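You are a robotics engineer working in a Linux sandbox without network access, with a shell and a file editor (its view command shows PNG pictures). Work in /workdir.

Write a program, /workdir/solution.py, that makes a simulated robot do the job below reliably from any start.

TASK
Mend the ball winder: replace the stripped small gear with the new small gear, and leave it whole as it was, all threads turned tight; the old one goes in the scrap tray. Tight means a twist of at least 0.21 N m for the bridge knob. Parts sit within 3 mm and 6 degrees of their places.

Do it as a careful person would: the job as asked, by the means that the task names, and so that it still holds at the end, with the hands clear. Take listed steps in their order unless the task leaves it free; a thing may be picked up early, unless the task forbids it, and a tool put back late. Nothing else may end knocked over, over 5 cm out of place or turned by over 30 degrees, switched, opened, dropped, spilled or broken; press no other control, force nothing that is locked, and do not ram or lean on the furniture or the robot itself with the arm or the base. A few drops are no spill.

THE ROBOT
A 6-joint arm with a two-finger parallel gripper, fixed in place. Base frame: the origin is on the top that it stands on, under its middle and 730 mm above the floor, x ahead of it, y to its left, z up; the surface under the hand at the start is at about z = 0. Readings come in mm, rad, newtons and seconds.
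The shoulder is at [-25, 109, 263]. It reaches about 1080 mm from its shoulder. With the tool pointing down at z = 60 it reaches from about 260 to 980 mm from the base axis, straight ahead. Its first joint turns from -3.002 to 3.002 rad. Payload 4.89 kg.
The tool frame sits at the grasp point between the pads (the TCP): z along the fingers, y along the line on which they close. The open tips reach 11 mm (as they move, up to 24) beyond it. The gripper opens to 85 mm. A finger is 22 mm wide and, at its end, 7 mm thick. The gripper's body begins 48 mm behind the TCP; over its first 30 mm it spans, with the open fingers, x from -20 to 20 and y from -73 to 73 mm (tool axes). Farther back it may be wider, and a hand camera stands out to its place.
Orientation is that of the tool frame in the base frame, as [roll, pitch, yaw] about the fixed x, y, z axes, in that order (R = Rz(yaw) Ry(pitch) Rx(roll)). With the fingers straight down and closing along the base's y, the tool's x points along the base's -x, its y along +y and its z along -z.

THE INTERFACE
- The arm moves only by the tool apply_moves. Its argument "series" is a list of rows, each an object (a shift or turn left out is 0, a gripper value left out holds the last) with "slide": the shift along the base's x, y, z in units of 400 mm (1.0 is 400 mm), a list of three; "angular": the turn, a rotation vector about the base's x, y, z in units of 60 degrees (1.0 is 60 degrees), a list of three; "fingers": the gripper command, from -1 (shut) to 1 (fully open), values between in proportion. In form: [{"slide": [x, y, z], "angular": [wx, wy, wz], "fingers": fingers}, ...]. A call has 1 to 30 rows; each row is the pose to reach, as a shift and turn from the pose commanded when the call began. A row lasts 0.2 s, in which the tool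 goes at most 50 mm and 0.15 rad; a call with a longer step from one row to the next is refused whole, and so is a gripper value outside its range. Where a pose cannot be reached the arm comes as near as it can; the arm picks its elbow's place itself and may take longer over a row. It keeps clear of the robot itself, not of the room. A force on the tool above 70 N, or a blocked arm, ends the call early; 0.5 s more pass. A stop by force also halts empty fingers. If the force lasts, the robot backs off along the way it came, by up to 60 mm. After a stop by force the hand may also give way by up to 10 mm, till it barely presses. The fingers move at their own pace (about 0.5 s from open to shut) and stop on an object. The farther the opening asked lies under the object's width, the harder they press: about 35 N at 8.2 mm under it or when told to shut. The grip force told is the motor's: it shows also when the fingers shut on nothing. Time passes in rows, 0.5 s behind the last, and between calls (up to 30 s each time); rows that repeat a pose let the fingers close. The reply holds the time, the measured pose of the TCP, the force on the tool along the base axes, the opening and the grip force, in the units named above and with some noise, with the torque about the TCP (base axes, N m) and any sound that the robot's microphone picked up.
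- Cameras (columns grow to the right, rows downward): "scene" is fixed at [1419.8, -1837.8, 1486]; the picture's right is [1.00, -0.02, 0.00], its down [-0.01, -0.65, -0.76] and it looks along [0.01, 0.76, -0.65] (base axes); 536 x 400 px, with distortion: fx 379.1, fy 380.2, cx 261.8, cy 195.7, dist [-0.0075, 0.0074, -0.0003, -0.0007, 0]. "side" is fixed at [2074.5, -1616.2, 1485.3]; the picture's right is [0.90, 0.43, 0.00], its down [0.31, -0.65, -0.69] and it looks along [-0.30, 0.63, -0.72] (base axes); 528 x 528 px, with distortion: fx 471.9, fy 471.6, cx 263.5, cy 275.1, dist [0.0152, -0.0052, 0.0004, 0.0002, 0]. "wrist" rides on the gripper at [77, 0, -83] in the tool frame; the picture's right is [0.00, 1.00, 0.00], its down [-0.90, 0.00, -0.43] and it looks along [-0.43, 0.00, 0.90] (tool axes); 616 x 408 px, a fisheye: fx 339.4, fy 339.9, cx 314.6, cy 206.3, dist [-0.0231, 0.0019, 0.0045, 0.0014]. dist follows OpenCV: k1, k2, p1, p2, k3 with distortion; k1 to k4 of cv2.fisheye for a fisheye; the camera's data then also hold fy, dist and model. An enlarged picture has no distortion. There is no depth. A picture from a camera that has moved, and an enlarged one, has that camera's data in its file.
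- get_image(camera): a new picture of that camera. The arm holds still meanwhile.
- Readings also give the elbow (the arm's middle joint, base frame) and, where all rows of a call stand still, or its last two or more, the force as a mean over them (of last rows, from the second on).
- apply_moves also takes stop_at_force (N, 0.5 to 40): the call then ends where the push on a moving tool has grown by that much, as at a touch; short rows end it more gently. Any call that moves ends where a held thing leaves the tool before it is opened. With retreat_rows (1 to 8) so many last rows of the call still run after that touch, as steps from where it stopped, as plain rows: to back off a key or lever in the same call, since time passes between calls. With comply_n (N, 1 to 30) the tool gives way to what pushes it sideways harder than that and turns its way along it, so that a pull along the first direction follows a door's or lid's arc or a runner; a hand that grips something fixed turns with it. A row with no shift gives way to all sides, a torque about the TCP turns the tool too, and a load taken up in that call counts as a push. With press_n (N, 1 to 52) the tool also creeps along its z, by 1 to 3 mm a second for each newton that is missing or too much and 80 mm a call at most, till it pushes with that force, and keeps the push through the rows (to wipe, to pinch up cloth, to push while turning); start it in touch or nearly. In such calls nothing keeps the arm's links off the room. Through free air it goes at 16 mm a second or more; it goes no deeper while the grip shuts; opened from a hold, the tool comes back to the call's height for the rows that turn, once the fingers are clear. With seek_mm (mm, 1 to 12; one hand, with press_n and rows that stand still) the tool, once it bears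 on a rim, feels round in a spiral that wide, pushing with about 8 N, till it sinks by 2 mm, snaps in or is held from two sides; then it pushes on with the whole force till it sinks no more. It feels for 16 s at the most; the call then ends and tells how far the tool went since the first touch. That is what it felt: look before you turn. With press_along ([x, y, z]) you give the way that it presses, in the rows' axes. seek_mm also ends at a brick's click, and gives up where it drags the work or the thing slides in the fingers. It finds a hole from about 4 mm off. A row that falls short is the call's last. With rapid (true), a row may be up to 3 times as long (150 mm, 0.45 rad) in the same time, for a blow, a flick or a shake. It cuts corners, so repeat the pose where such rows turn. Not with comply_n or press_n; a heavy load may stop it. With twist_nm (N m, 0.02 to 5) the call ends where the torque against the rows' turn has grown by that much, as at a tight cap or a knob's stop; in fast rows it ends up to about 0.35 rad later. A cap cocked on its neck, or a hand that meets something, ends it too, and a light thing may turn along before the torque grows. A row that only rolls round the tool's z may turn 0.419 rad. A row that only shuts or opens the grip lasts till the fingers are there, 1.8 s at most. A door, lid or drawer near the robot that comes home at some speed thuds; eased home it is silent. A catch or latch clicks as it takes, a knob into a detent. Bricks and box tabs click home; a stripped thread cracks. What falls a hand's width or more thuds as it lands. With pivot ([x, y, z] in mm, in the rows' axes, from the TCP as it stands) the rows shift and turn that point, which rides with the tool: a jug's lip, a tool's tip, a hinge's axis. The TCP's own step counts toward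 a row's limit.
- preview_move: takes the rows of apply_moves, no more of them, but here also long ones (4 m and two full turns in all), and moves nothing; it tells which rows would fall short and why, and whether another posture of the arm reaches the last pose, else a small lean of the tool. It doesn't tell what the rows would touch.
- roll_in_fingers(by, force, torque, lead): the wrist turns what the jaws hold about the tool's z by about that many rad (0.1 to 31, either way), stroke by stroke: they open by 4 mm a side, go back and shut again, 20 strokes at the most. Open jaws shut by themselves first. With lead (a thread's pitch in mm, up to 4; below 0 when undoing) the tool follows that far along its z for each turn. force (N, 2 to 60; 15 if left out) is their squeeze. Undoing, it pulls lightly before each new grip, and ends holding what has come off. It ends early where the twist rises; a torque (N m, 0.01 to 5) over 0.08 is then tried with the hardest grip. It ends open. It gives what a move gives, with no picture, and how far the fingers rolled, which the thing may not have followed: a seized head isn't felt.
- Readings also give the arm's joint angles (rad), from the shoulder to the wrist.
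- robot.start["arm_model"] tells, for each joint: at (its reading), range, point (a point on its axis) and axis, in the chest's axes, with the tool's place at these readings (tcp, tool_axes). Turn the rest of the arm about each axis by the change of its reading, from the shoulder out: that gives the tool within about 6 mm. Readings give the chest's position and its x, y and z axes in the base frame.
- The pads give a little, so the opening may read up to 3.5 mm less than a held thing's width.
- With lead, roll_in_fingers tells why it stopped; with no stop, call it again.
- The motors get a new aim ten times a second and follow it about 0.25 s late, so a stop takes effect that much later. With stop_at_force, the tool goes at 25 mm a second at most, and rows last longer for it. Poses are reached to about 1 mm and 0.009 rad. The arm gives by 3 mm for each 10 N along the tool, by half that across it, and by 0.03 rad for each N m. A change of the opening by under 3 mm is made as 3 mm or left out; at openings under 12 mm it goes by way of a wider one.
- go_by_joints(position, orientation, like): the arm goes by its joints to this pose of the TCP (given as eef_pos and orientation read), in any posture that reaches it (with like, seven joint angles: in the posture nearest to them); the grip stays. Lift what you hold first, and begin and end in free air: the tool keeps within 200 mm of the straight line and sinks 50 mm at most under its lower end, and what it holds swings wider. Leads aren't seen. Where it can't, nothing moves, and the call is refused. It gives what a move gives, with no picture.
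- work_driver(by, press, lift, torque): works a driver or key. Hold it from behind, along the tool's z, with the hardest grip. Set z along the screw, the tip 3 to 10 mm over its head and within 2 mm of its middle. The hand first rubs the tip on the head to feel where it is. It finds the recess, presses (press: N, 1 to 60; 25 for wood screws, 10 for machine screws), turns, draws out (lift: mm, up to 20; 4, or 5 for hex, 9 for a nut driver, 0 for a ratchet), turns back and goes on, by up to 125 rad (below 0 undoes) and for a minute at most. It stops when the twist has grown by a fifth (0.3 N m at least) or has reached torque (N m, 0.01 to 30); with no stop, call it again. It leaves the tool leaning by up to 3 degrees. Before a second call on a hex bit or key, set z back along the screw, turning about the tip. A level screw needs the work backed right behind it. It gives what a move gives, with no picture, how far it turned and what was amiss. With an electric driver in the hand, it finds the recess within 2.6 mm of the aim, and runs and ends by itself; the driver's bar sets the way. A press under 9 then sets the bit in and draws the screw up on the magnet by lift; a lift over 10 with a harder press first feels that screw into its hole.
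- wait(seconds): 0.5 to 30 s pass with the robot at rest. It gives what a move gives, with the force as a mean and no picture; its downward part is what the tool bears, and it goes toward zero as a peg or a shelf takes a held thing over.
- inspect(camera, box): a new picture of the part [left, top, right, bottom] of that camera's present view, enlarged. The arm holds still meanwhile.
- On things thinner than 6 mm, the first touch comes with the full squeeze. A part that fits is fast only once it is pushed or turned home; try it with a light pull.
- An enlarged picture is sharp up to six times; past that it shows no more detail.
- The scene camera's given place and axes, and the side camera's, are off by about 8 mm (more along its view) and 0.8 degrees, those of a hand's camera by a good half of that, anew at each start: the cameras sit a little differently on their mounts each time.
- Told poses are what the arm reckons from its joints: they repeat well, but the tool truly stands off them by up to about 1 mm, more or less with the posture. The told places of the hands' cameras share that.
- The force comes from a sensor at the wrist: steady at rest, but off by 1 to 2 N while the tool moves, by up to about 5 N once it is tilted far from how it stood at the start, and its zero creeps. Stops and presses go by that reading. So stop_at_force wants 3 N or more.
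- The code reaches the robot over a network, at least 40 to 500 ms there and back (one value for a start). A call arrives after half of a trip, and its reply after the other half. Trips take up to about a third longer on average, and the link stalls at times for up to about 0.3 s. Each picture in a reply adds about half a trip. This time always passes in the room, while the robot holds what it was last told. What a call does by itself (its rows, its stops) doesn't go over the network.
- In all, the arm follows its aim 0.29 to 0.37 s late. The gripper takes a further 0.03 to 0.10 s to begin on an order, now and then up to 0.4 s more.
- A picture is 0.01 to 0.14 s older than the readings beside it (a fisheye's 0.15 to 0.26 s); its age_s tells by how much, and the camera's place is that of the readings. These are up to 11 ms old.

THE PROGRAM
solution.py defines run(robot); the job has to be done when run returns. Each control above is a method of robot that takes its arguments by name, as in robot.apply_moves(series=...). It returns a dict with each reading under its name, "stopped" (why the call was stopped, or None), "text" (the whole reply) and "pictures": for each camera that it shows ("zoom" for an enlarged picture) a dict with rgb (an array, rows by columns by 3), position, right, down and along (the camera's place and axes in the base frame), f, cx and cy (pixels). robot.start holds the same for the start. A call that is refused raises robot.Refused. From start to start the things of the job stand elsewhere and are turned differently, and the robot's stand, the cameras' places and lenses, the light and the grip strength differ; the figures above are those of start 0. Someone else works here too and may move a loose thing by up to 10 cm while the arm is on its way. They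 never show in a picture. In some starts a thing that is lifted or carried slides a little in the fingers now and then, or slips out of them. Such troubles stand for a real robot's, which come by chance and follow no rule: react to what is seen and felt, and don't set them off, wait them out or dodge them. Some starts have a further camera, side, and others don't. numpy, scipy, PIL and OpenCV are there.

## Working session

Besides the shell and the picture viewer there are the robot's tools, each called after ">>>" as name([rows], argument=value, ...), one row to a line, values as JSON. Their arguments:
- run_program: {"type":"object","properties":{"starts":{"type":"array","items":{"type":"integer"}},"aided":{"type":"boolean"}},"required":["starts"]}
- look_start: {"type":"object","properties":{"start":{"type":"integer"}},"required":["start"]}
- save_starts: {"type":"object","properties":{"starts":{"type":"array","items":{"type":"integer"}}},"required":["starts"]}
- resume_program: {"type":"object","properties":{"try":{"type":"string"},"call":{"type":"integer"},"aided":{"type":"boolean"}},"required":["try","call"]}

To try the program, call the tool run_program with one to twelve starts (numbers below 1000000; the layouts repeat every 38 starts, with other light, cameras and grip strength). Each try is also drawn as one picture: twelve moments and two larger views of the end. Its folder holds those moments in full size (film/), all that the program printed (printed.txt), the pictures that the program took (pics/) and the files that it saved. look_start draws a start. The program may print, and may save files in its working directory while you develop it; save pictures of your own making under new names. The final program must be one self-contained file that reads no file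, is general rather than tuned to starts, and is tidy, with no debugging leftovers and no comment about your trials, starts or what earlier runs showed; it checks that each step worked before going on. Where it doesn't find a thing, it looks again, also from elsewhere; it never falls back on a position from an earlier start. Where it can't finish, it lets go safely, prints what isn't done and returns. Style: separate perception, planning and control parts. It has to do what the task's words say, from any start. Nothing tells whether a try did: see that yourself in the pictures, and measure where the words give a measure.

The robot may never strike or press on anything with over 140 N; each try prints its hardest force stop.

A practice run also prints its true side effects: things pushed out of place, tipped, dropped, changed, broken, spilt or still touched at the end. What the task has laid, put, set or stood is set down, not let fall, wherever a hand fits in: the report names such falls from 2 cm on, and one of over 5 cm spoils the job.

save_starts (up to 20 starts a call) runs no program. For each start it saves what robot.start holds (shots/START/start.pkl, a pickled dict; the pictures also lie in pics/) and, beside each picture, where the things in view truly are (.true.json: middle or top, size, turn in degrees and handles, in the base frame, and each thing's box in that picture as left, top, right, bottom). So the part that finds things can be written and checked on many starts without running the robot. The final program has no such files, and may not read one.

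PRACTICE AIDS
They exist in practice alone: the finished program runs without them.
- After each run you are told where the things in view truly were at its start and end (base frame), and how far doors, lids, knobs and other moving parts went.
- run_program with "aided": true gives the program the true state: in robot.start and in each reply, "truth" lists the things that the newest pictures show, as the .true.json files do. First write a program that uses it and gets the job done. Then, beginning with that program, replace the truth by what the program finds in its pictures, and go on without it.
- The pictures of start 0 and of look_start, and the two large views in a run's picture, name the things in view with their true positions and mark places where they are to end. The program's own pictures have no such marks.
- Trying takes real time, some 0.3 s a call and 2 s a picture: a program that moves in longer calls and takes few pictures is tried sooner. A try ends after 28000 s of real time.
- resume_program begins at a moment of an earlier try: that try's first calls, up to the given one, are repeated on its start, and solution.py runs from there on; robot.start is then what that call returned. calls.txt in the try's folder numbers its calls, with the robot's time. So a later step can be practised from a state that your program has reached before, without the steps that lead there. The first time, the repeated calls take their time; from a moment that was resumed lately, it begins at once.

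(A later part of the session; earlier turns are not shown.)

```bash
cd /workdir; cat src/d_z_search.py src/f_control.py
```

```text
class Clues:
    """What the colours in some pictures say for and against a thing being somewhere."""

    def __init__(self, views, thing, scene):
        self.views, self.thing, self.charts = views, thing, []
        lookalikes = [(other.shape, pose) for other, pose in scene.poses.items()
                      if other is not thing and other.colour == thing.colour]
        for view in views:
            owners = view.owners(scene.solids([thing]))
            novelty = self.novelty(view, owners) * (view.owners(lookalikes) == 0)
            matching = np.dstack([view.shows(colour) for colour in thing.colours])
            chart = np.where(matching, 1.4 * novelty[..., None] - 0.4, -1)
            chart[owners == 1] = chart[[0, -1]] = chart[:, [0, -1]] = 0
            self.charts.append(cv2.GaussianBlur(np.float32(chart), (0, 0), 1.0).reshape(chart.shape))

    @staticmethod
    def novelty(view, owners):
        """Per pixel, from 0 to 1: how much it differs from the usual colour of the known piece that it should show."""
        usual = np.zeros((owners.max() + 1, 3))
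        for number in np.unique(owners):
            usual[number] = np.median(view.colours[owners == number], axis=0)
        oddness = (((view.colours - usual[owners]) / (0.14, 0.1, 0.9)) ** 2).sum(axis=2)
        return np.where(owners > 0, 1 - np.exp(-oddness ** 2), 1)

    def hints(self, points):
        """How much each point looks like the middle of a patch of the thing's colour and size."""
        total = 0.0
        for view, chart in zip(self.views, self.charts):
            width = self.thing.shape.size * view.focal[0] / view.camera[2, 3]
            core, round_it = (cv2.blur(np.maximum(chart[..., 0], 0), (int(k * width) + 1,) * 2) for k in (0.7, 2))
            pixels = view.project(points)
            total = total + pick(core - round_it, pixels) * view.contains(pixels)
        return total

    def rate(self, poses):
        """For many poses, the evidence within the thing's silhouettes less that just outside them."""
        shape, total = self.thing.shape, 0.0
        middles, _, pieces = shape.patches
        for view, chart in zip(self.views, self.charts):
            ways = unit(apply(inverse(poses), origin(view.camera)) - shape.middle)
            nearness = np.exp(80 * (np.float32(ways @ DIRECTIONS.T) - 1))
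            areas, round_it = (nearness @ table / nearness.sum(axis=1, keepdims=True) for table in shape.exposure)
            inside, outside = (pick(chart, view.project(apply(poses, points)), pieces) for points in (middles, shape.halo))
            total += (areas * inside).sum(axis=1) / shape.size ** 2
            total -= 0.7 * np.average(np.maximum(outside, 0), axis=1, weights=round_it)
        return total / len(self.views)


def distinct(features, count, spacing):
    """The indices of the first rows that lie so far apart."""
    chosen, free = [], np.ones(len(features), bool)
    while free.any() and len(chosen) < count:
        chosen.append(free.argmax())
        free &= np.linalg.norm(features - features[chosen[-1]], axis=1) > spacing
    return np.array(chosen, int)


def climb(rate, thing, poses, freedom, count, axes=LEVEL, settle=lambda poses: poses):
    """Improve many poses by random steps, dropping the worst on the way, till `count` differing ones are left."""
    middle, size = thing.shape.middle, thing.shape.size
    landmarks = middle + size * np.array([(0, 0, 0.5), (0, 0, -0.5), (0, 0.5 * (thing.period > 30), 0)])
    spread = np.array(freedom) * np.repeat([size, np.pi / 180], 3)
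    for scale, room in zip(np.geomspace(1, 0.1, 18), np.geomspace(200, count, 18)):
        steps = RANDOM.normal(size=(len(poses), 2 + 300 // len(poses), 6)) * scale * spread
        steps[:, 0] = 0
        pivots = np.tile(axes, (len(poses), 1, 1, 1))
        pivots[:, 0, :3, 3] = apply(poses, middle)
        trials = settle((pivots @ nudge(steps) @ inverse(pivots) @ poses[:, None]).reshape(-1, 4, 4))
        rates = rate(trials).reshape(len(poses), -1)
        ranked = (np.arange(len(poses)) * rates.shape[1] + rates.argmax(axis=1))[np.argsort(-rates.max(axis=1))]
        features = apply(trials[ranked], landmarks).reshape(len(ranked), -1)
        poses = trials[ranked[distinct(features, round(room), 0.3 * size)]]
    return poses


def candidates(clues, scene, ruled_out=()):
    """Poses on or beside the mat, upright and toppled, at which a thing would best explain its colour."""
    thing, shape = clues.thing, clues.thing.shape
    ground = scene.relief(without=list(scene.poses))
    relief = scene.relief(without=[thing, BACKDROP]) if isinstance(thing, Part) else ground
    area = cv2.dilate(scene.mat, np.ones((31, 31))) >= scene.mat.max()
    for point in ruled_out:
        area &= np.linalg.norm(GRID - point[:2], axis=2) > shape.size + 10
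    places = GRID[::2, ::2][area[::2, ::2]]
    centre = shape.patches[0].mean(axis=0)
    places = np.vstack([np.c_[places, under(chart, places) + centre[2]] for chart in (ground, relief)])
    hints = clues.hints(places)
    places = places[np.argsort(-hints)[:np.sum(hints > max(0.4 * hints.max(), 0.05))]]
    places = places[distinct(places, 8, shape.size)]

    def settle(poses):
        points = apply(poses, shape.hull)
        sunk = (under(ground, points) - points[..., 2]).max(axis=1)
        afloat = (points[..., 2] - under(relief, points)).min(axis=1)
        poses[:, 2, 3] += np.maximum(sunk, 0) - np.maximum(afloat, 0)
        return poses

    def rate(poses):
        return clues.rate(poses) - ~under(area, apply(poses, centre))

    def best(turns, freedom, count):
        poses = np.array([shift(*place) @ spin @ shift(*-centre) for place in places for spin in turns])
        return list(climb(rate, thing, poses, freedom, count, settle=settle)) if len(places) else []

    upright = best([turn("z", yaw) for yaw in range(0, int(thing.period) + 1, 15)], (0.15, 0.15, 0.05, 0, 0, 8), 3)
    tumbles = [twist(rotvec) for rotvec in Rotation.random(40 + int(thing.period / 3), RANDOM).as_rotvec()]
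    return upright + (best(tumbles, (0.15, 0.15, 0.1, 20, 20, 20), 6) if isinstance(thing, Part) else [])


def likeness(views, thing, pose, others):
    """Up to 1 if enough of a thing's surface is in view, and most of that has the right colour."""
    middles, normals, pieces = thing.shape.patches
    sums = []
    for view in filter(lambda view: view.fisheye, views):
        areas = np.maximum((unit(apply(inverse(pose), origin(view.camera)) - middles) * normals).sum(axis=1), 0)
        shown = areas * view.visible(apply(pose, middles + unit(normals)), [(thing.shape, pose), *others])
        matching = np.dstack([view.shows(colour) for colour in thing.colours])
        sums.append((shown @ pick(matching, view.project(apply(pose, middles)), pieces), shown.sum(), areas.sum()))
    right, shown, whole = np.transpose(sums)
    return min(right.sum() / max(shown.sum(), 1) / 0.6, 1) * min((shown / whole).max() / 0.2, 1)


def refit(views, solids, guess, freedom, others, pivot=None, starts=(LEVEL,)):
    """Fit near a guess, and also farther afield in case the thing has moved."""
    near = fit_edges(views, solids, guess, np.minimum(freedom, 1.0), (1.5, 1.0), others, pivot)
    if near.support > CERTAIN:
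        return near
    far = best_of(fit_edges(views, solids, guess @ start, freedom, (7, 3.5, 1.5, 1.0), others, pivot) for start in starts)
    return far if far.support > near.support + 0.04 else near


def judged(fit, views, thing, others):
    """A fit whose support also counts the colours."""
    return replace(fit, support=fit.support * likeness(views, thing, fit.pose, others))


def sight(views, scene, thing, guess):
    """Fit a thing that stands or lies about where it is guessed to."""
    members = scene.members(thing)
    solids, others = [(member.shape, place) for member, place in members.items()], scene.solids(without=members)
    starts = [turn("z", third * thing.period / 3) for third in (0, 1, -1)] if 0 < thing.period < 30 else [LEVEL]
    if lean(guess) < UPRIGHT:
        freedom = (8, 8, 0.5, 3 * (thing is CRANK), 0, min(thing.period, 6))
        fit = refit(views, solids, levelled(guess), freedom, others, starts=starts)
    else:
        fit = refit(views, solids, guess, (8, 8, 2, 10, 10, 10), others, shift(*apply(guess, thing.shape.middle)), starts)
    return fit if thing is WINDER else judged(fit, views, thing, others)


def sight_on_post(views, scene, part, height=0.0):
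    """Fit a part that is taken to be on its post, at about that height above its home."""
    freedom, others = (0.7, 0.7, 5, 0, 0, min(part.period, 6)), scene.solids([part])
    fit = refit(views, [(part.shape, LEVEL)], raised(scene.home(part), height), freedom, others)
    return judged(fit, views, part, others)


def sight_in_hand(views, scene, part, held):
    """Fit a part between the fingers, where it may have slid and turned; poses are in the tool frame."""
    tool = views[0].tool

    def fit_from(guess):
        freedom = (5, 0.7, 5, 0.5, 8, min(part.period, 4))
        return judged(refit(views, [(part.shape, LEVEL)], guess, freedom, (), tool @ shift(z=15)), views, part, ())

    fit = fit_from(tool @ held)
    if fit.support < LIKELY:
        swings = [tool @ shift(z=15 + slide) @ turn("y", swing) @ shift(z=-15) @ held
                  for slide in (-10, 0, 10, 20) for swing in range(-75, 76, 15)]
        clues = Clues(views[-1:], part, scene)
        rival = best_of(map(fit_from, climb(clues.rate, part, np.array(swings), (0.15, 0, 0.15, 1, 12, 4), 6, tool)))
        fit = rival if rival.support > fit.support + 0.08 else fit
    return replace(fit, pose=inverse(tool) @ fit.pose)


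def sight_closely(fit, views, thing, others):
    """A fit with the support that it has in the enlarged pictures, each of which may be a little off by itself."""
    supports = [fit_edges([view], [(thing.shape, LEVEL)], fit.pose, (1, 1, 1, 0, 0, 0), (1.5, 1.0), others).support
                for view in views if not view.fisheye]
    return judged(replace(fit, support=np.mean(supports)), views, thing, others) if supports else fit


def search(views, scene, thing, ruled_out=()):
    """The best fit of a thing anywhere in some pictures, but for the surroundings of some points."""
    if not views:
        return NO_FIT
    clues = Clues([view for view in views if view.fisheye], thing, scene)
    reverse = thing.shape.reversed("z" if thing.period == 360 else "x")
    guesses = [pose @ twin for pose in candidates(clues, scene, ruled_out) for twin in (LEVEL, reverse)]
    if thing in (PLATTER, BRIDGE):   # alike on both faces
        guesses = [pose @ thing.shape.reversed("x") if lean(pose) > 90 else pose for pose in guesses]
    fits = [sight(views, scene, thing, pose) for pose in guesses if isinstance(thing, Part) or lean(pose) < UPRIGHT]
    if isinstance(thing, Part):
        fits += [sight_on_post(views, scene, thing, height) for height in (0, 5, 10)]
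        taken = [*ruled_out, *(each.middle(pose) for each, pose in scene.poses.items()
                               if isinstance(each, Part) and each is not thing)]
        fits = [fit for fit in fits if np.linalg.norm(taken - thing.middle(fit.pose), axis=1).min() > 12]

    def merit(fit):
        return fit.support + 0.3 * clues.rate(fit.pose[None])[0] + 0.05 * (lean(fit.pose) < UPRIGHT)

    return max((sight_closely(fit, views, thing, scene.solids([thing])) for fit in fits), key=merit, default=NO_FIT)


def stands(fit, views, scene, thing):
    """Whether a fit is good, with no clearly better one elsewhere in the pictures."""
    if not SURE < fit.support < CERTAIN or thing is WINDER:
        return fit.support > SURE
    rival = search(views, scene, thing)
    return rival.support < fit.support + 0.15 or alike(rival.pose, fit.pose, 5, 360)


def is_hidden(view, scene, thing):
    """Whether other things cover most of the place where a thing is taken to be."""
    points = apply(scene.poses[thing], thing.shape.skin)
    return view.visible(points, scene.solids([thing])).sum() < 0.4 * view.visible(points).sum()


def calibrate(views, guess):
    """Fit the whole winder and the camera's mount together, best to pictures from several sides."""
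    for view in views:
        view.mount = LEVEL
    solids = [(WINDER.shape, LEVEL)] + [(part.shape, part.home) for part in COVERING]
    return fit_edges(views, solids, guess, (10, 10, 0.5, 0, 0, 3), (12, 8, 5, 3, 1.5, 1.5),
                     mount_freedom=(5, 5, 5, 0.7, 0.7, 0.7))


def search_winder(view):
    guesses = candidates(Clues([view], WINDER, Scene()), Scene())
    return best_of(calibrate([view], pose @ twin) for pose in guesses for twin in (LEVEL, WINDER.shape.reversed("z")))

# ======================================================================================
# Control
# ======================================================================================

FULL_OPENING = 85.0
MOST_ROWS = 30
BRISK, CAREFUL, GUARDED, FEELING = 45.0, 30.0, 5.0, 1.5   # mm a row


def spaced(path, step, swing=0.14):
    """Poses along a path, after its first, that lie at most `step` mm and `swing` rad apart."""
    legs = [max(distance(*leg) / step, np.radians(angle(*leg)) / swing) + 1e-9 for leg in zip(path, path[1:])]
    ends = np.r_[0, np.cumsum(legs)]
    stations = np.interp(np.linspace(0, ends[-1], int(np.ceil(ends[-1])) + 1)[1:], ends, np.arange(len(path)))
    indices = np.minimum(stations.astype(int), len(legs) - 1)
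    return [blend(path[index], path[index + 1], station - index) for index, station in zip(indices, stations)]


class Arm:
    """The robot's controls in terms of poses. `aim` is the pose last commanded."""

    def __init__(self, robot):
        self.robot = robot
        self.reading = robot.start
        self.aim = self.pose
        self.sounds = ""

    @property
    def pose(self):
        return tool_pose(self.reading)

    @property
    def force(self):
        return np.array(self.reading.get("mean force") or self.reading["ft_force"])

    @property
    def opening(self):
        return self.reading["width"]

    @property
    def holds(self):
        return self.reading["gripper_force"] > 10 and self.opening > 4

    def ask(self, control, **arguments):
        try:
            return getattr(self.robot, control)(**arguments)
        except self.robot.Refused as refusal:
            raise Trouble(f"the robot refused: {refusal}") from refusal

    def call(self, control, **arguments):
        """Work a control that moves; gives the reason why it stopped early, if it did."""
        self.reading = self.ask(control, **arguments)
        self.aim = self.pose
        self.sounds += str(self.reading.get("heard") or "")
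        stopped = self.reading["stopped"] or ""
        if "left the tool" in stopped:
            raise Trouble("it slipped from the fingers")
        return stopped

    def run(self, start, poses, opening=None, **limits):
        """Run from `start` through the poses, a row each. Tells whether one of the limits stopped the arm."""
        for first in range(0, len(poses), MOST_ROWS):
            batch = poses[first:first + MOST_ROWS]
            rows = [{"slide": (slide / 400).tolist(), "angular": (rotvec / np.radians(60)).tolist()}
                    for slide, rotvec in (between(start, pose) for pose in batch)]
            if opening is not None:
                rows[0]["fingers"] = 2 * opening / FULL_OPENING - 1
            stopped = self.call("apply_moves", series=rows, **limits)
            if stopped and not (limits and "asked" in stopped):
                raise Trouble(stopped)
            if stopped:
                return True
            if "out of reach" in self.reading["text"]:
                raise Trouble("the arm fell short")
            start = self.aim = batch[-1]
        return False

    def follow(self, path, step, opening=None):
        """Go through free air: straight to the path's beginning, and on along it."""
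        lead = spaced([self.pose, path[0]], step)
        rest = spaced(path, step) if len(path) > 1 else []
        self.run(self.pose, lead + lead[-1:] * (len(lead) > 1) + rest + path[-1:] * 2, opening)

    def creep(self, goal, force=6.0, step=GUARDED):
        """Go straight to a pose until something is touched; tells whether something was."""
        return self.run(self.pose, spaced([self.pose, goal], step, 0.05) + [goal] * 2, stop_at_force=force)

    def push(self, slide, step=FEELING, **limits):
        """Shift the aim, so that the arm's give loads whatever the tool is in touch with."""
        goal = moved(self.aim, slide)
        return self.run(self.aim, spaced([self.aim, goal], step) + [goal] * 2, **limits)

    def grip(self, opening):
        self.run(self.aim, [self.aim] * 3, opening)

    def shut_on(self, width):
        """Shut the fingers; tells whether they met something of that width."""
        self.grip(0)
        return self.holds and abs(self.opening - width) < 4.5

    def seek(self):
        self.call("apply_moves", series=[{}] * 3, press_n=8, press_along=[0, 0, -1], seek_mm=5)


class Eyes:
    """The wrist camera."""

    def __init__(self, arm):
        self.arm = arm
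        self.mount = LEVEL

    def look(self):
        picture = self.arm.ask("get_image", camera="wrist")["pictures"]["wrist"]
        return View(picture, self.arm.pose, self.arm.opening, self.mount)

    def zoom(self, view, shape, pose, margin=0.6):
        """An enlarged picture of a shape, from where the view was taken."""
        size = np.array(view.rgb.shape[1::-1])
        pixels = np.clip(view.project(apply(pose, shape.skin)), 0, size)
        half = np.clip(margin * np.ptp(pixels, axis=0).max(), 55, 150)
        middle = np.clip((pixels.min(axis=0) + pixels.max(axis=0)) / 2, half, size - half)
        box = np.r_[middle - half, middle + half].astype(int).tolist()
        picture = self.arm.ask("inspect", camera="wrist", box=box)["pictures"]["zoom"]
        return View(picture, self.arm.pose, self.arm.opening, self.mount)
```

```bash
cd /workdir; cat src/e_planning.py src/z_debug.py
```

```text
# ======================================================================================
# Planning
# ======================================================================================

STANDOFF = 60.0    # the hand comes to a grasp, and leaves it, along its fingers from this far
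HEADROOM = 15.0    # kept under the hand and its load on the way
LINK_ROOM = np.repeat([47, 68, 68, 68, 68], 8)   # kept round the axes of the arm's links, the upper arm first
STEADY = 25.0      # let go at a smaller lean, a part settles upright
TILTS = np.arange(-50, 71)   # those of the hand that are of use


class Trouble(Exception):
    """A step did not go as planned."""


class Kinematics:
    """The arm's joints, to tell which poses it takes up with ease."""

    MOST_BACKWARD = -0.19   # rad; the upper arm is kept from leaning into the room behind
    WRIST = (0, 0, -242)    # where the last two axes meet, in the tool frame

    def __init__(self, start):
        model, chest = start["arm_model"], np.array(start["chest position"])
        real = np.any(model["axis"], axis=1)
        self.angles, self.limits, self.axes = (np.array(model[key])[real] for key in ("at", "range", "axis"))
        self.points = np.array(model["point"])[real] + chest
        self.tool = shift(*(chest + model["tcp"]))
        self.tool[:3, :3] = np.transpose(model["tool_axes"])

    def polar(self, pose):
        """A tool pose as radius, bearing and height about the first joint, and azimuth, tilt and roll."""
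        x, y = pose[:2, 3] - self.points[0, :2]
        turns = Rotation.from_matrix((pose @ DOWN)[:3, :3]).as_euler("ZYX")
        return np.r_[np.hypot(x, y), np.arctan2(y, x), pose[2, 3], turns]

    def cartesian(self, polar):
        radius, bearing, height, *turns = polar
        place = self.points[0, :2] + radius * np.array([np.cos(bearing), np.sin(bearing)])
        return shift(*place, height) @ twist(Rotation.from_euler("ZYX", turns).as_rotvec()) @ DOWN

    def forward(self, angles):
        """For many sets of joint angles: the tool's poses, the Jacobians, and a point on each joint's axis."""
        frames, axes, points = np.tile(LEVEL, (len(angles), 1, 1)), [], []
        for axis, point, turned in zip(self.axes, self.points, (angles - self.angles).T):
            axes.append(frames[:, :3, :3] @ axis)
            points.append(apply(frames, point))
            frames = frames @ shift(*point) @ nudge(np.outer(turned, [0, 0, 0, *axis])) @ shift(*-point)
        tools = frames @ self.tool
        columns = [np.c_[np.cross(axis, origin(tools) - point), 300 * axis] for axis, point in zip(axes, points)]
        return tools, np.stack(columns, axis=2), points

    def solve(self, poses, bend):
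        """For each pose: whether it is within easy reach, the elbow bent by so much; and points along the links."""
        change = np.array([self.polar(pose) for pose in poses]) - self.polar(self.tool)
        angles, poses = np.tile(self.angles, (len(poses), 1)), np.array(poses)
        angles[:, 0] += change[:, 1]
        angles[:, 5] += change[:, 1] - change[:, 3]
        for _ in range(12):
            tools, jacobians, joints = self.forward(angles)
            turns = Rotation.from_matrix(poses[:, :3, :3] @ tools[:, :3, :3].transpose(0, 2, 1)).as_rotvec()
            errors = np.c_[origin(poses) - origin(tools), 300 * turns]
            steps = (np.linalg.pinv(jacobians) @ errors[..., None])[..., 0]
            angles += steps / np.maximum(np.abs(steps).max(axis=1, keepdims=True) / 0.4, 1)
        inside = ((angles > self.limits[:, 0] + 0.05) & (angles < self.limits[:, 1] - 0.05)).all(axis=1)
        supple = (angles[:, 2] > bend) & (np.sin(angles[:, 4]) > 0.25) & (angles[:, 1] > self.MOST_BACKWARD)
        hinge = unit(jacobians[:, 3:, 1])
        outer_elbow = joints[2] + hinge * ((joints[1] - joints[2]) * hinge).sum(axis=1, keepdims=True)
        nodes = [(joints[1] + outer_elbow) / 2, outer_elbow, *joints[2:5], apply(poses, self.WRIST)]
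        links = np.concatenate([np.linspace(*link, 8, axis=1) for link in zip(nodes, nodes[1:])], axis=1)
        return (np.abs(errors).max(axis=1) < 1) & inside & supple, links


def intrusion(relief, pose, points):
    """How deep some points reach into a relief; below 0 if they stay clear."""
    placed = apply(pose, points)
    return (under(relief, placed) - placed[:, 2]).max()


def taut(heights):
    """The lowest line without dips that stays above the heights."""
    stations = np.arange(len(heights))
    corners = np.vstack([np.c_[stations, heights], [(0, -1), (stations[-1], -1)]])
    top = sorted(index for index in ConvexHull(corners).vertices if index < len(heights))
    return np.interp(stations, top, heights[top])


def standoff(tool):
    return tool @ shift(z=-STANDOFF)


def carried(tool, change):
    """A tool pose that goes along with a thing's small move, but turns only about the vertical."""
    slide, rotvec = between(tool, change @ tool)
    return moved(tool, slide, rotvec * UP)


def strain(tilts):
    """By how many degrees the hand tilts more than is comfortable."""
    return np.maximum(np.maximum(tilts - 56, -30 - tilts), 0)


TILTED = np.array([facing(0, tilt) for tilt in TILTS])


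class Hold:
    """How a part sits between the pads: its pose in the tool frame, and its width there."""

    def __init__(self, part, pose, width, play=14):
        off = wrapped(heading(inverse(pose), "y") - heading(part.grasp, "y"))
        self.pose = pose @ turn("z", part.period * round(off / part.period) if part.period else off)
        self.part, self.width, self.opening = part, width, round(width + play)

    @classmethod
    def usual(cls, part):
        return cls(part, inverse(part.grasp), part.width)

    def tool(self, place):
        """The tool's pose when the part is at a place."""
        return place @ inverse(self.pose)

    @property
    def points(self):
        return apply(self.pose, self.part.shape.skin)

    @property
    def is_usual(self):
        """Whether the part can be put on its post as it is held."""
        mm, degrees = (2.5, 4) if self.part.joint == "screws" else (6, 7)
        slide, rotvec = between(self.part.grasp, self.tool(LEVEL))
        return np.linalg.norm(slide) < mm and (np.degrees(np.abs(rotvec)) < (degrees, degrees, 12)).all()

    @property
    def has_room(self):
        """Whether the open hand gets round the part without touching it."""
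        return all(piece.depth(self.points + gap * UP).max() < -1
                   for piece in hand(self.opening).pieces for gap in (0, 15, 30))

    @cached_property
    def rest(self):
        """The part's pose when set down at the origin, upright if it can be and else lying; and a cost for that."""
        poses = TILTED @ self.pose
        foot = apply(poses, self.part.shape.hull)[..., 2].min(axis=1)
        fingers = apply(TILTED, hand(round(self.width)).hull)[..., 2].min(axis=1)
        upright = lean(poses) < STEADY
        costs = np.hypot(lean(poses) - self.part.lying * ~upright, strain(TILTS)) + 90 * ~upright + 0.02 * np.abs(TILTS)
        best = (costs + 1000 * (fingers < foot - 3)).argmin()
        x, y, _ = self.part.middle(poses[best])
        return shift(-x, -y, -min(foot[best], fingers[best])) @ poses[best], costs[best]

    def rest_at(self, azimuth):
        """The same pose, turned to have its x axis in that direction."""
        return turn("z", azimuth - heading(self.rest[0])) @ self.rest[0]


class Planner:
    YAWS = (0, -15, 15, -40, 40, -65, 65, -90, 90, -135, 135, 180)   # at which a part may be set down
    OVERVIEWS = (((-170, -45), (250, -45)), ((-330, -45), (45, -140), (400, -45)), ((-120, 90), (200, 90)))

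    def __init__(self, start, scene):
        self.scene = scene
        self.arm = Kinematics(start)
        self.lens = inverse(tool_pose(start)) @ camera_pose(start["pictures"]["wrist"])
        self.tried_spots, self.failed_grasps = [], []   # for the part at hand; they are not chosen again

    @property
    def along(self):
        """The direction of the winder's x; till that is found, one that has the hand face ahead."""
        return heading(self.scene.poses[WINDER]) if WINDER in self.scene.poses else -FRONT

    def reaches(self, poses, passing=False):
        """For each pose, whether the arm takes it up with ease and has room there; less will do in passing."""
        easy, links = self.arm.solve(poses, bend=0.1 if passing else 0.4)
        return easy & (self.scene.room(links) > LINK_ROOM + (0 if passing else 8)).all(axis=1)

    def can_work(self, tool, opening, relief):
        """Whether the open hand has room at a pose, and the arm reaches it and the space over it."""
        return (max(intrusion(relief, pose, hand(opening).skin) for pose in (tool, standoff(tool))) < 1
                and self.reaches([tool, standoff(tool), raised(standoff(tool), 60)]).all())

    def route(self, start, goal, load):
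        """A low arc from above the start to above the goal, on which the load's points stay clear."""
        count = int(max(distance(start, goal) / 8, angle(start, goal) / 2)) + 2
        relief, arch = self.scene.relief(HEADROOM), np.sin(np.linspace(0, np.pi, count))
        for rise, bulge in product((0, 70, 140), (0, 60, 120, -60)):
            polars = np.linspace(self.arm.polar(start), self.arm.polar(goal), count)
            polars[:, 0] += bulge * arch
            poses = [self.arm.cartesian(polar) for polar in polars]
            lifts = np.array([max(intrusion(relief, pose, load) + HEADROOM, 0) for pose in poses])
            path = [raised(pose, lift) for pose, lift in zip(poses, taut(lifts) + rise * np.sqrt(np.abs(arch)))]
            easy = self.reaches(path, passing=True)
            if easy[easy.argmax():].all():
                return path
        raise Trouble("the arm finds no way there")

    # ---- Where to look from ----

    def viewpoint(self, target, span, azimuths=(0, -40, 40), tilts=(25, 10, 45)):
        """A tool pose from which a point shows above the fingers; None if none is within reach."""
        seen_at = apply(self.lens @ turn("x", 12), (0, 0, span))
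        poses = [shift(*target) @ facing(self.along + FRONT + azimuth, tilt) @ shift(*-seen_at)
                 for azimuth in azimuths for tilt in tilts]
        return next(compress(poses, self.reaches(poses)), None)

    def lookouts(self):
        """Poses from which to search for the winder."""
        return [self.viewpoint(apply(turn("z", bearing), (560, 0, 0)), 510) for bearing in (65, 55, 45, 20, -5)]

    def overviews(self, places):
        """Poses from which the mat is seen; the places are in the winder's frame."""
        return [self.viewpoint(apply(self.scene.poses[WINDER], (x, y, 0)), 400) for x, y in places]

    def sides(self, target, span):
        """Poses from which a point is seen from several sides."""
        return [self.viewpoint(target, span, *turns) for turns in (
            ((70, 50, 30), (0, 15, 30)), ((-70, -50, -30), (0, 15, 30)), ((0,), (0, 10, 25)), ((0, 25, -25), (55, 45)))]

    # ---- How to take a part ----

    def usual_grasps(self, part, pose):
        """The usual grasp of an upright part, at each of the turns that leave it as it is; the handiest first."""
        turned = [levelled(pose) @ turn("z", spin) for spin in np.arange(0, 359, part.period or 15)]
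        turned.sort(key=lambda each: abs(wrapped(heading(each) - self.along)))
        return [(each @ part.grasp, Hold.usual(part)) for each in turned if lean(pose) < UPRIGHT]

    def pinches(self, part, pose, cramped=False):
        """The ways to take a part by its handles, first those from which it is best set upright.

        In a cramped place the hand opens less, and may take the part askew or off its middle just to get it out.
        """
        rated, asides, bites = ([], (0, -6, 6, -11, 11), (5, -1, -7)) if cramped else ([], (0,), (9, 5))
        for azimuth in heading(pose, "y" if part.period == 360 else "z") + np.arange(0, 360, 15):
            pads = np.abs(facing(azimuth)[:3, 1] @ pose[:3, :3])
            askew = max(pads[2], pads[:2].min() * (part.period == 360))
            if askew > 0.1 and not cramped:
                continue
            for handle, tilt, aside, bite in product(part.handles, TILTS[::10], asides, bites):
                tips = shift(*apply(pose, handle)) @ facing(azimuth, tilt) @ shift(aside, 0, bite)
                points = apply(inverse(tips) @ pose, part.shape.patches[0])
                points = points[(np.abs(points - (0, 0, -18)) < (11, np.inf, 18)).all(axis=1)]
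                low, high = points.min(axis=0, initial=np.inf), points.max(axis=0, initial=-np.inf)
                breadth, width, depth = high - low
                if min(breadth, width, depth) > 7 and width < 70:
                    tool = tips @ shift(0, low[1] + width / 2, -fingertip(width))
                    hold = Hold(part, inverse(tool) @ pose, width, 8 if cramped else 14)
                    awkward = strain(tilt) + 0.15 * abs(tilt) + 0.05 * abs(wrapped(azimuth - self.along - FRONT))
                    loose = 400 * askew + abs(aside) - bite + 0.1 * hold.width
                    rated.append((hold.rest[1] + awkward + loose, tool, hold))
        return ((tool, hold) for _, tool, hold in sorted(rated, key=lambda entry: entry[0]) if hold.has_room)

    def grasp(self, part):
        """The tool's pose at which to take a part, and the hold that it gives."""
        pose = self.scene.poses[part]
        if self.scene.height_on_post(part) is not None:
            return levelled(pose) @ part.grasp, Hold.usual(part)
        for grasps, margin in ((self.usual_grasps, 8), (self.usual_grasps, 2), (self.pinches, 3),
                               (partial(self.pinches, cramped=True), 0)):
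            relief = self.scene.relief(margin, without=[part])
            for tool, hold in grasps(part, pose):
                if self.can_work(tool, hold.opening, relief) and not any(
                        alike(tool, failed, 8, 20) for failed in self.failed_grasps):
                    return tool, hold
        raise Trouble("the hand has no room to take it")

    def regrasps(self, hold):
        """The grasps that lead on once a part is set down: tool poses in its frame, each with the hand's opening."""
        part, rest = hold.part, hold.rest[0]
        if lean(rest) < STEADY:
            grasps = self.usual_grasps(part, levelled(rest))
        else:
            grasps = ((tool, each) for tool, each in self.pinches(part, rest) if lean(each.rest[0]) < STEADY)
        return [(inverse(rest) @ tool, each.opening) for tool, each in islice(grasps, 30)]

    # ---- Where to set it down ----

    def place_in_tray(self, hold):
        floor = shift(*origin(self.scene.poses[TRAY]) + TRAY_FLOOR * UP)
        relief = np.maximum(self.scene.relief(8, without=[TRAY]), self.scene.relief())
        for yaw in self.YAWS:
            place = floor @ hold.rest_at(self.along + yaw)
            if self.can_work(hold.tool(place), hold.opening, relief):
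                return place
        raise Trouble("the hand cannot get to the scrap tray")

    def lanes(self):
        """The poses at which the hand is still to work beside the winder."""
        lanes, scrap = [self.scene.home(NEW_GEAR) @ NEW_GEAR.grasp], Hold.usual(OLD_GEAR)
        with suppress(Trouble):
            if self.scene.is_home(OLD_GEAR):
                lanes.append(scrap.tool(self.place_in_tray(scrap)))
                lanes.append(self.grasp(NEW_GEAR)[0])
        return lanes

    def parking(self, hold):
        """Where to set a part down, leaving room for the bulkier parts that are still to come off."""
        lanes, booked = self.lanes(), []
        for later in (BRIDGE, PLATTER):
            if self.scene.is_home(OLD_GEAR) and self.scene.is_home(later):
                booked.append((later.shape, self.free_spot(Hold.usual(later), booked, lanes)))
                lanes.append(booked[-1][1] @ later.grasp)
        return self.free_spot(hold, booked, lanes)

    def free_spot(self, hold, booked, lanes):
        """The free place on the mat nearest to a part's home; things there must stay under the lanes."""
        part, home = hold.part, hold.part.middle(self.scene.home(hold.part))
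        ceiling = np.full(GRID.shape[:2], np.inf, np.float32)
        pieces = [apply(tool, piece.points) for tool in lanes for piece in hand(50).pieces]
        for points in sorted(pieces, key=lambda points: -points[:, 2].min()):
            paint(ceiling, cells(points), points[:, 2].min(), 20)
        inland = cv2.distanceTransform(self.scene.mat, cv2.DIST_L2, 5) * CELL
        places = GRID[::6, ::6][self.scene.mat[::6, ::6] > 0]
        for point in self.tried_spots:
            places = places[np.linalg.norm(places - point[:2], axis=1) > 50]
        places, regrasps = np.c_[places, np.full(len(places), MAT_TOP)], self.regrasps(hold)
        for spacing in (40, 28, 18, 10):
            relief, rated = self.scene.relief(spacing, extra=booked), []
            for yaw in self.YAWS:
                rest = hold.rest_at(self.along + yaw)
                points = places[:, None] + apply(rest, part.shape.skin[::3])
                free = ((under(relief, points) <= MAT_TOP) & (under(inland, points) > 0.8 * spacing)
                        & (under(ceiling, points) > points[..., 2] + 10)).all(axis=1)
                rated += [(np.linalg.norm(place - home) + 3 * abs(yaw), place, rest) for place in places[free]]
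            rated.sort(key=lambda entry: entry[0])
            relief = self.scene.relief(spacing / 2, extra=booked)
            for first in range(0, len(rated), 200):
                spots = np.array([shift(*place) @ rest for _, place, rest in rated[first:first + 200]])
                tools = hold.tool(spots)
                for spot in spots[self.reaches(tools) & self.reaches(raised(tools, 170))]:
                    if self.can_work(hold.tool(spot), hold.opening, relief) and any(
                            self.can_work(spot @ tool, opening, relief) for tool, opening in regrasps):
                        return spot
        raise Trouble(f"there is no free place for the {part.name}")



# ---------------- development only ----------------
import pickle, time, traceback
np.set_printoptions(precision=1, suppress=True, linewidth=220)
NAMES = {CAP: 'end cap', CONE: 'winding cone', PLATTER: 'platter', CRANK: 'winder crank', LEFT_KNOB: 'bridge knob', RIGHT_KNOB: 'bridge knob',
         BRIDGE: 'gear bridge', OLD_GEAR: 'stripped small gear', NEW_GEAR: 'new small gear', TRAY: 'winder scrap', WINDER: 'ball winder base'}
CENTRES = {CAP: (0, 0, 8), CONE: (0, 0, 42), PLATTER: (0, 0, 5), CRANK: (0, -22.5, 24.5), LEFT_KNOB: (0, 0, 9), RIGHT_KNOB: (0, 0, 9), BRIDGE: (56, 0, 5),
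           OLD_GEAR: (0, 0, 18), NEW_GEAR: (0, 0, 18), TRAY: (0, 0, 4), WINDER: (45, 0, 83.5)}
class D: truth = []; n = 0; calls = 0; m = None; log = None; last = ''; clock = 0; quiet = 0
def log(*a):
    if not D.quiet: print(f'[{D.calls} {D.clock:.0f}s]', *a, file=D.log, flush=True)
def six(T): return np.r_[T[:3, 3], np.degrees(Rotation.from_matrix(T[:3, :3]).as_rotvec())]
def versus(thing, pose):
    c = apply(pose, CENTRES[thing])
    L = [t for t in D.truth if t['name'] in (NAMES[thing], thing.name)]
    if not L: return f'at {c} lean {lean(pose):.1f} (no truth)'
    t = min(L, key=lambda t: np.linalg.norm(c - (t.get('centre') or t['top'])))
    return f"at {c} err {c - (t.get('centre') or t['top'])} yaw {heading(pose):.1f}/{t['yaw']} lean {lean(pose):.1f}/{t.get('tilt')}"
import os, re
START = int((re.findall(r'start(\d+)', os.getcwd()) or [0])[-1]); IR = np.random.default_rng(START)
D.carries = 0; D.drops = set(IR.choice(19, 3, replace=False).tolist()) if 5000 <= START < 6000 else set()
def inject(r, name, k):
    if not (name == 'apply_moves' and D.m.hold and len(k) == 1 and len(k['series']) > 7 and any(f.name == 'fly' for f in traceback.extract_stack())): return
    D.carries += 1
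    if D.carries - 1 not in D.drops: return
    rows = [dict(x) for x in k['series']]; n = int(IR.integers(2, max(len(rows) - 4, 3)))
    rows = rows[:n + 3]; rows[n]['fingers'] = min(2 * (D.m.hold.width + 12) / 85 - 1, 1)
    r.apply_moves(series=rows); o = dict(r.apply_moves(series=[{}, {}, {'fingers': -1}, {}, {}]))
    o['stopped'] = 'stopped: the held thing left the tool'; log('INJECTED DROP', D.m.hold.part.name, n, len(k['series']))
    return o
class Spy:
    def __init__(s, r): s.r = r; s.start = r.start; s.Refused = r.Refused
    def __getattr__(s, name):
        def f(**k):
            o = inject(s.r, name, k) or getattr(s.r, name)(**k); D.calls += 1; D.clock = o.get('clock', D.clock)
            if o.get('pictures'): D.truth = o.get('truth') or []
            if name in ('apply_moves', 'roll_in_fingers', 'wait'):
                opts = {a: b for a, b in k.items() if a != 'series'}
                log('    .', name[:5], len(k.get('series', ())), opts or '', 'p', np.array(o['eef_pos']), 'o', np.degrees(D.m.planner.arm.polar(tool_pose(o))[3:5]).round().astype(int), 'f', np.array(o.get('mean force') or o['ft_force']), 'tz', o['torque'][2], 'w', o['width'], o['gripper_force'], o.get('heard') or '', (o['stopped'] or '')[:90],
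                    'REACH' if 'out of reach' in o['text'] else '')
            return o
        return f
def wrap(owner, name, after=None, before=None, quiet=0):
    old = getattr(owner, name) if not isinstance(owner, dict) else owner[name]
    def new(*a, **k):
        if before: before(*a, **k)
        D.quiet += quiet
        try: r = old(*a, **k)
        finally: D.quiet -= quiet
        if after: after(r, *a, **k)
        return r
    owner.__setitem__(name, new) if isinstance(owner, dict) else setattr(owner, name, new)
def state():
    m = D.m
    return dict(poses={t.name: p for t, p in m.scene.poses.items()}, part=m.hold and m.hold.part.name, held=m.hold and m.hold.pose, mount=m.eyes.mount,
                fixtures=[p for _, p in m.scene.fixtures[:1]], mat=np.packbits(m.scene.mat))
def keep(v, *a):
    D.n += 1; D.last = f'v_{D.calls:04d}'
    pic = dict(jpg=cv2.imencode('.jpg', v.rgb, [1, 97, cv2.IMWRITE_JPEG_SAMPLING_FACTOR, cv2.IMWRITE_JPEG_SAMPLING_FACTOR_444])[1], told=v.told, focal=v.focal, centre=v.centre, fisheye=v.fisheye, tool=v.tool, opening=v.opening, truth=D.truth, **state())
    pic['mat'] = None if D.n != 20 else pic['mat']
    pickle.dump(pic, open(D.last + '.pk', 'wb'))
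wrap(Eyes, 'look', keep); wrap(Eyes, 'zoom', keep)
G = globals()
wrap(G, 'sight', lambda r, views, scene, thing, guess: log('  sight', D.last, thing.name, f'{r.support:.2f}', 'moved', origin(r.pose) - origin(guess), versus(thing, r.pose)))
wrap(G, 'sight_on_post', lambda r, views, scene, thing, h=0: log('  onpost', D.last, thing.name, f'{r.support:.2f}', six(inverse(scene.home(thing)) @ r.pose), versus(thing, r.pose)))
wrap(G, 'sight_in_hand', lambda r, views, scene, thing, held: log('  inhand', D.last, thing.name, f'{r.support:.2f}', 'slid', six(shift(z=-15) @ r.pose @ inverse(held) @ shift(z=15)), versus(thing, views[0].tool @ r.pose)))
wrap(G, 'search', lambda r, views, scene, thing, *a: views and log('  SEARCH', D.last, len(views), thing.name, f'{r.support:.2f}', versus(thing, r.pose)), quiet=1)
wrap(G, 'search_winder', lambda r, view: log('  winder', f'{r.support:.2f}', versus(WINDER, r.pose)), quiet=1)
wrap(G, 'calibrate', lambda r, views, *a: log('  calibrate', len(views), f'{r.support:.2f}', six(r.mount), versus(WINDER, r.pose)))
for name in ('take', 'park', 'scrap', 'put_on', 'recover', 'find', 'unscrew', 'screw_on', 'slide_on', 'withdraw'):
    wrap(Mender, name, before=lambda m, *a, name=name: log(name.upper(), *[getattr(x, 'name', x) for x in a[:1]], m.hold.part.name if m.hold else ''))
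wrap(Mender, 'examine', before=lambda m, thing, guess: log('EXAMINE', thing.name, versus(thing, guess)))
wrap(Planner, 'parking', lambda r, p, hold: log('  spot', hold.part.name, origin(r), f'lean {lean(r):.0f} hand', np.degrees(p.arm.polar(hold.tool(r))[3:5])), quiet=1)
wrap(Planner, 'grasp', lambda r, p, part: log('  grasp', part.name, origin(r[0]), np.degrees(p.arm.polar(r[0])[3:5]), 'w', r[1].width, f'rest lean {lean(r[1].rest[0]):.0f}', 'usual' if r[1].is_usual else 'PINCH'))
_init = Trouble.__init__
def _trouble(s, *a): _init(s, *a); log('TROUBLE', *a, '<-', '/'.join(f.name for f in traceback.extract_stack()[-9:-1] if f.name != 'new'))
Trouble.__init__ = _trouble
wrap(Mender, '__init__', lambda r, m, robot: setattr(D, 'm', m))
_run = run
def run(robot):
    D.log = open('log.txt', 'w'); t = time.process_time()
    try: _run(Spy(robot))
    except SystemExit: pass
    log('cpu', time.process_time() - t)
```

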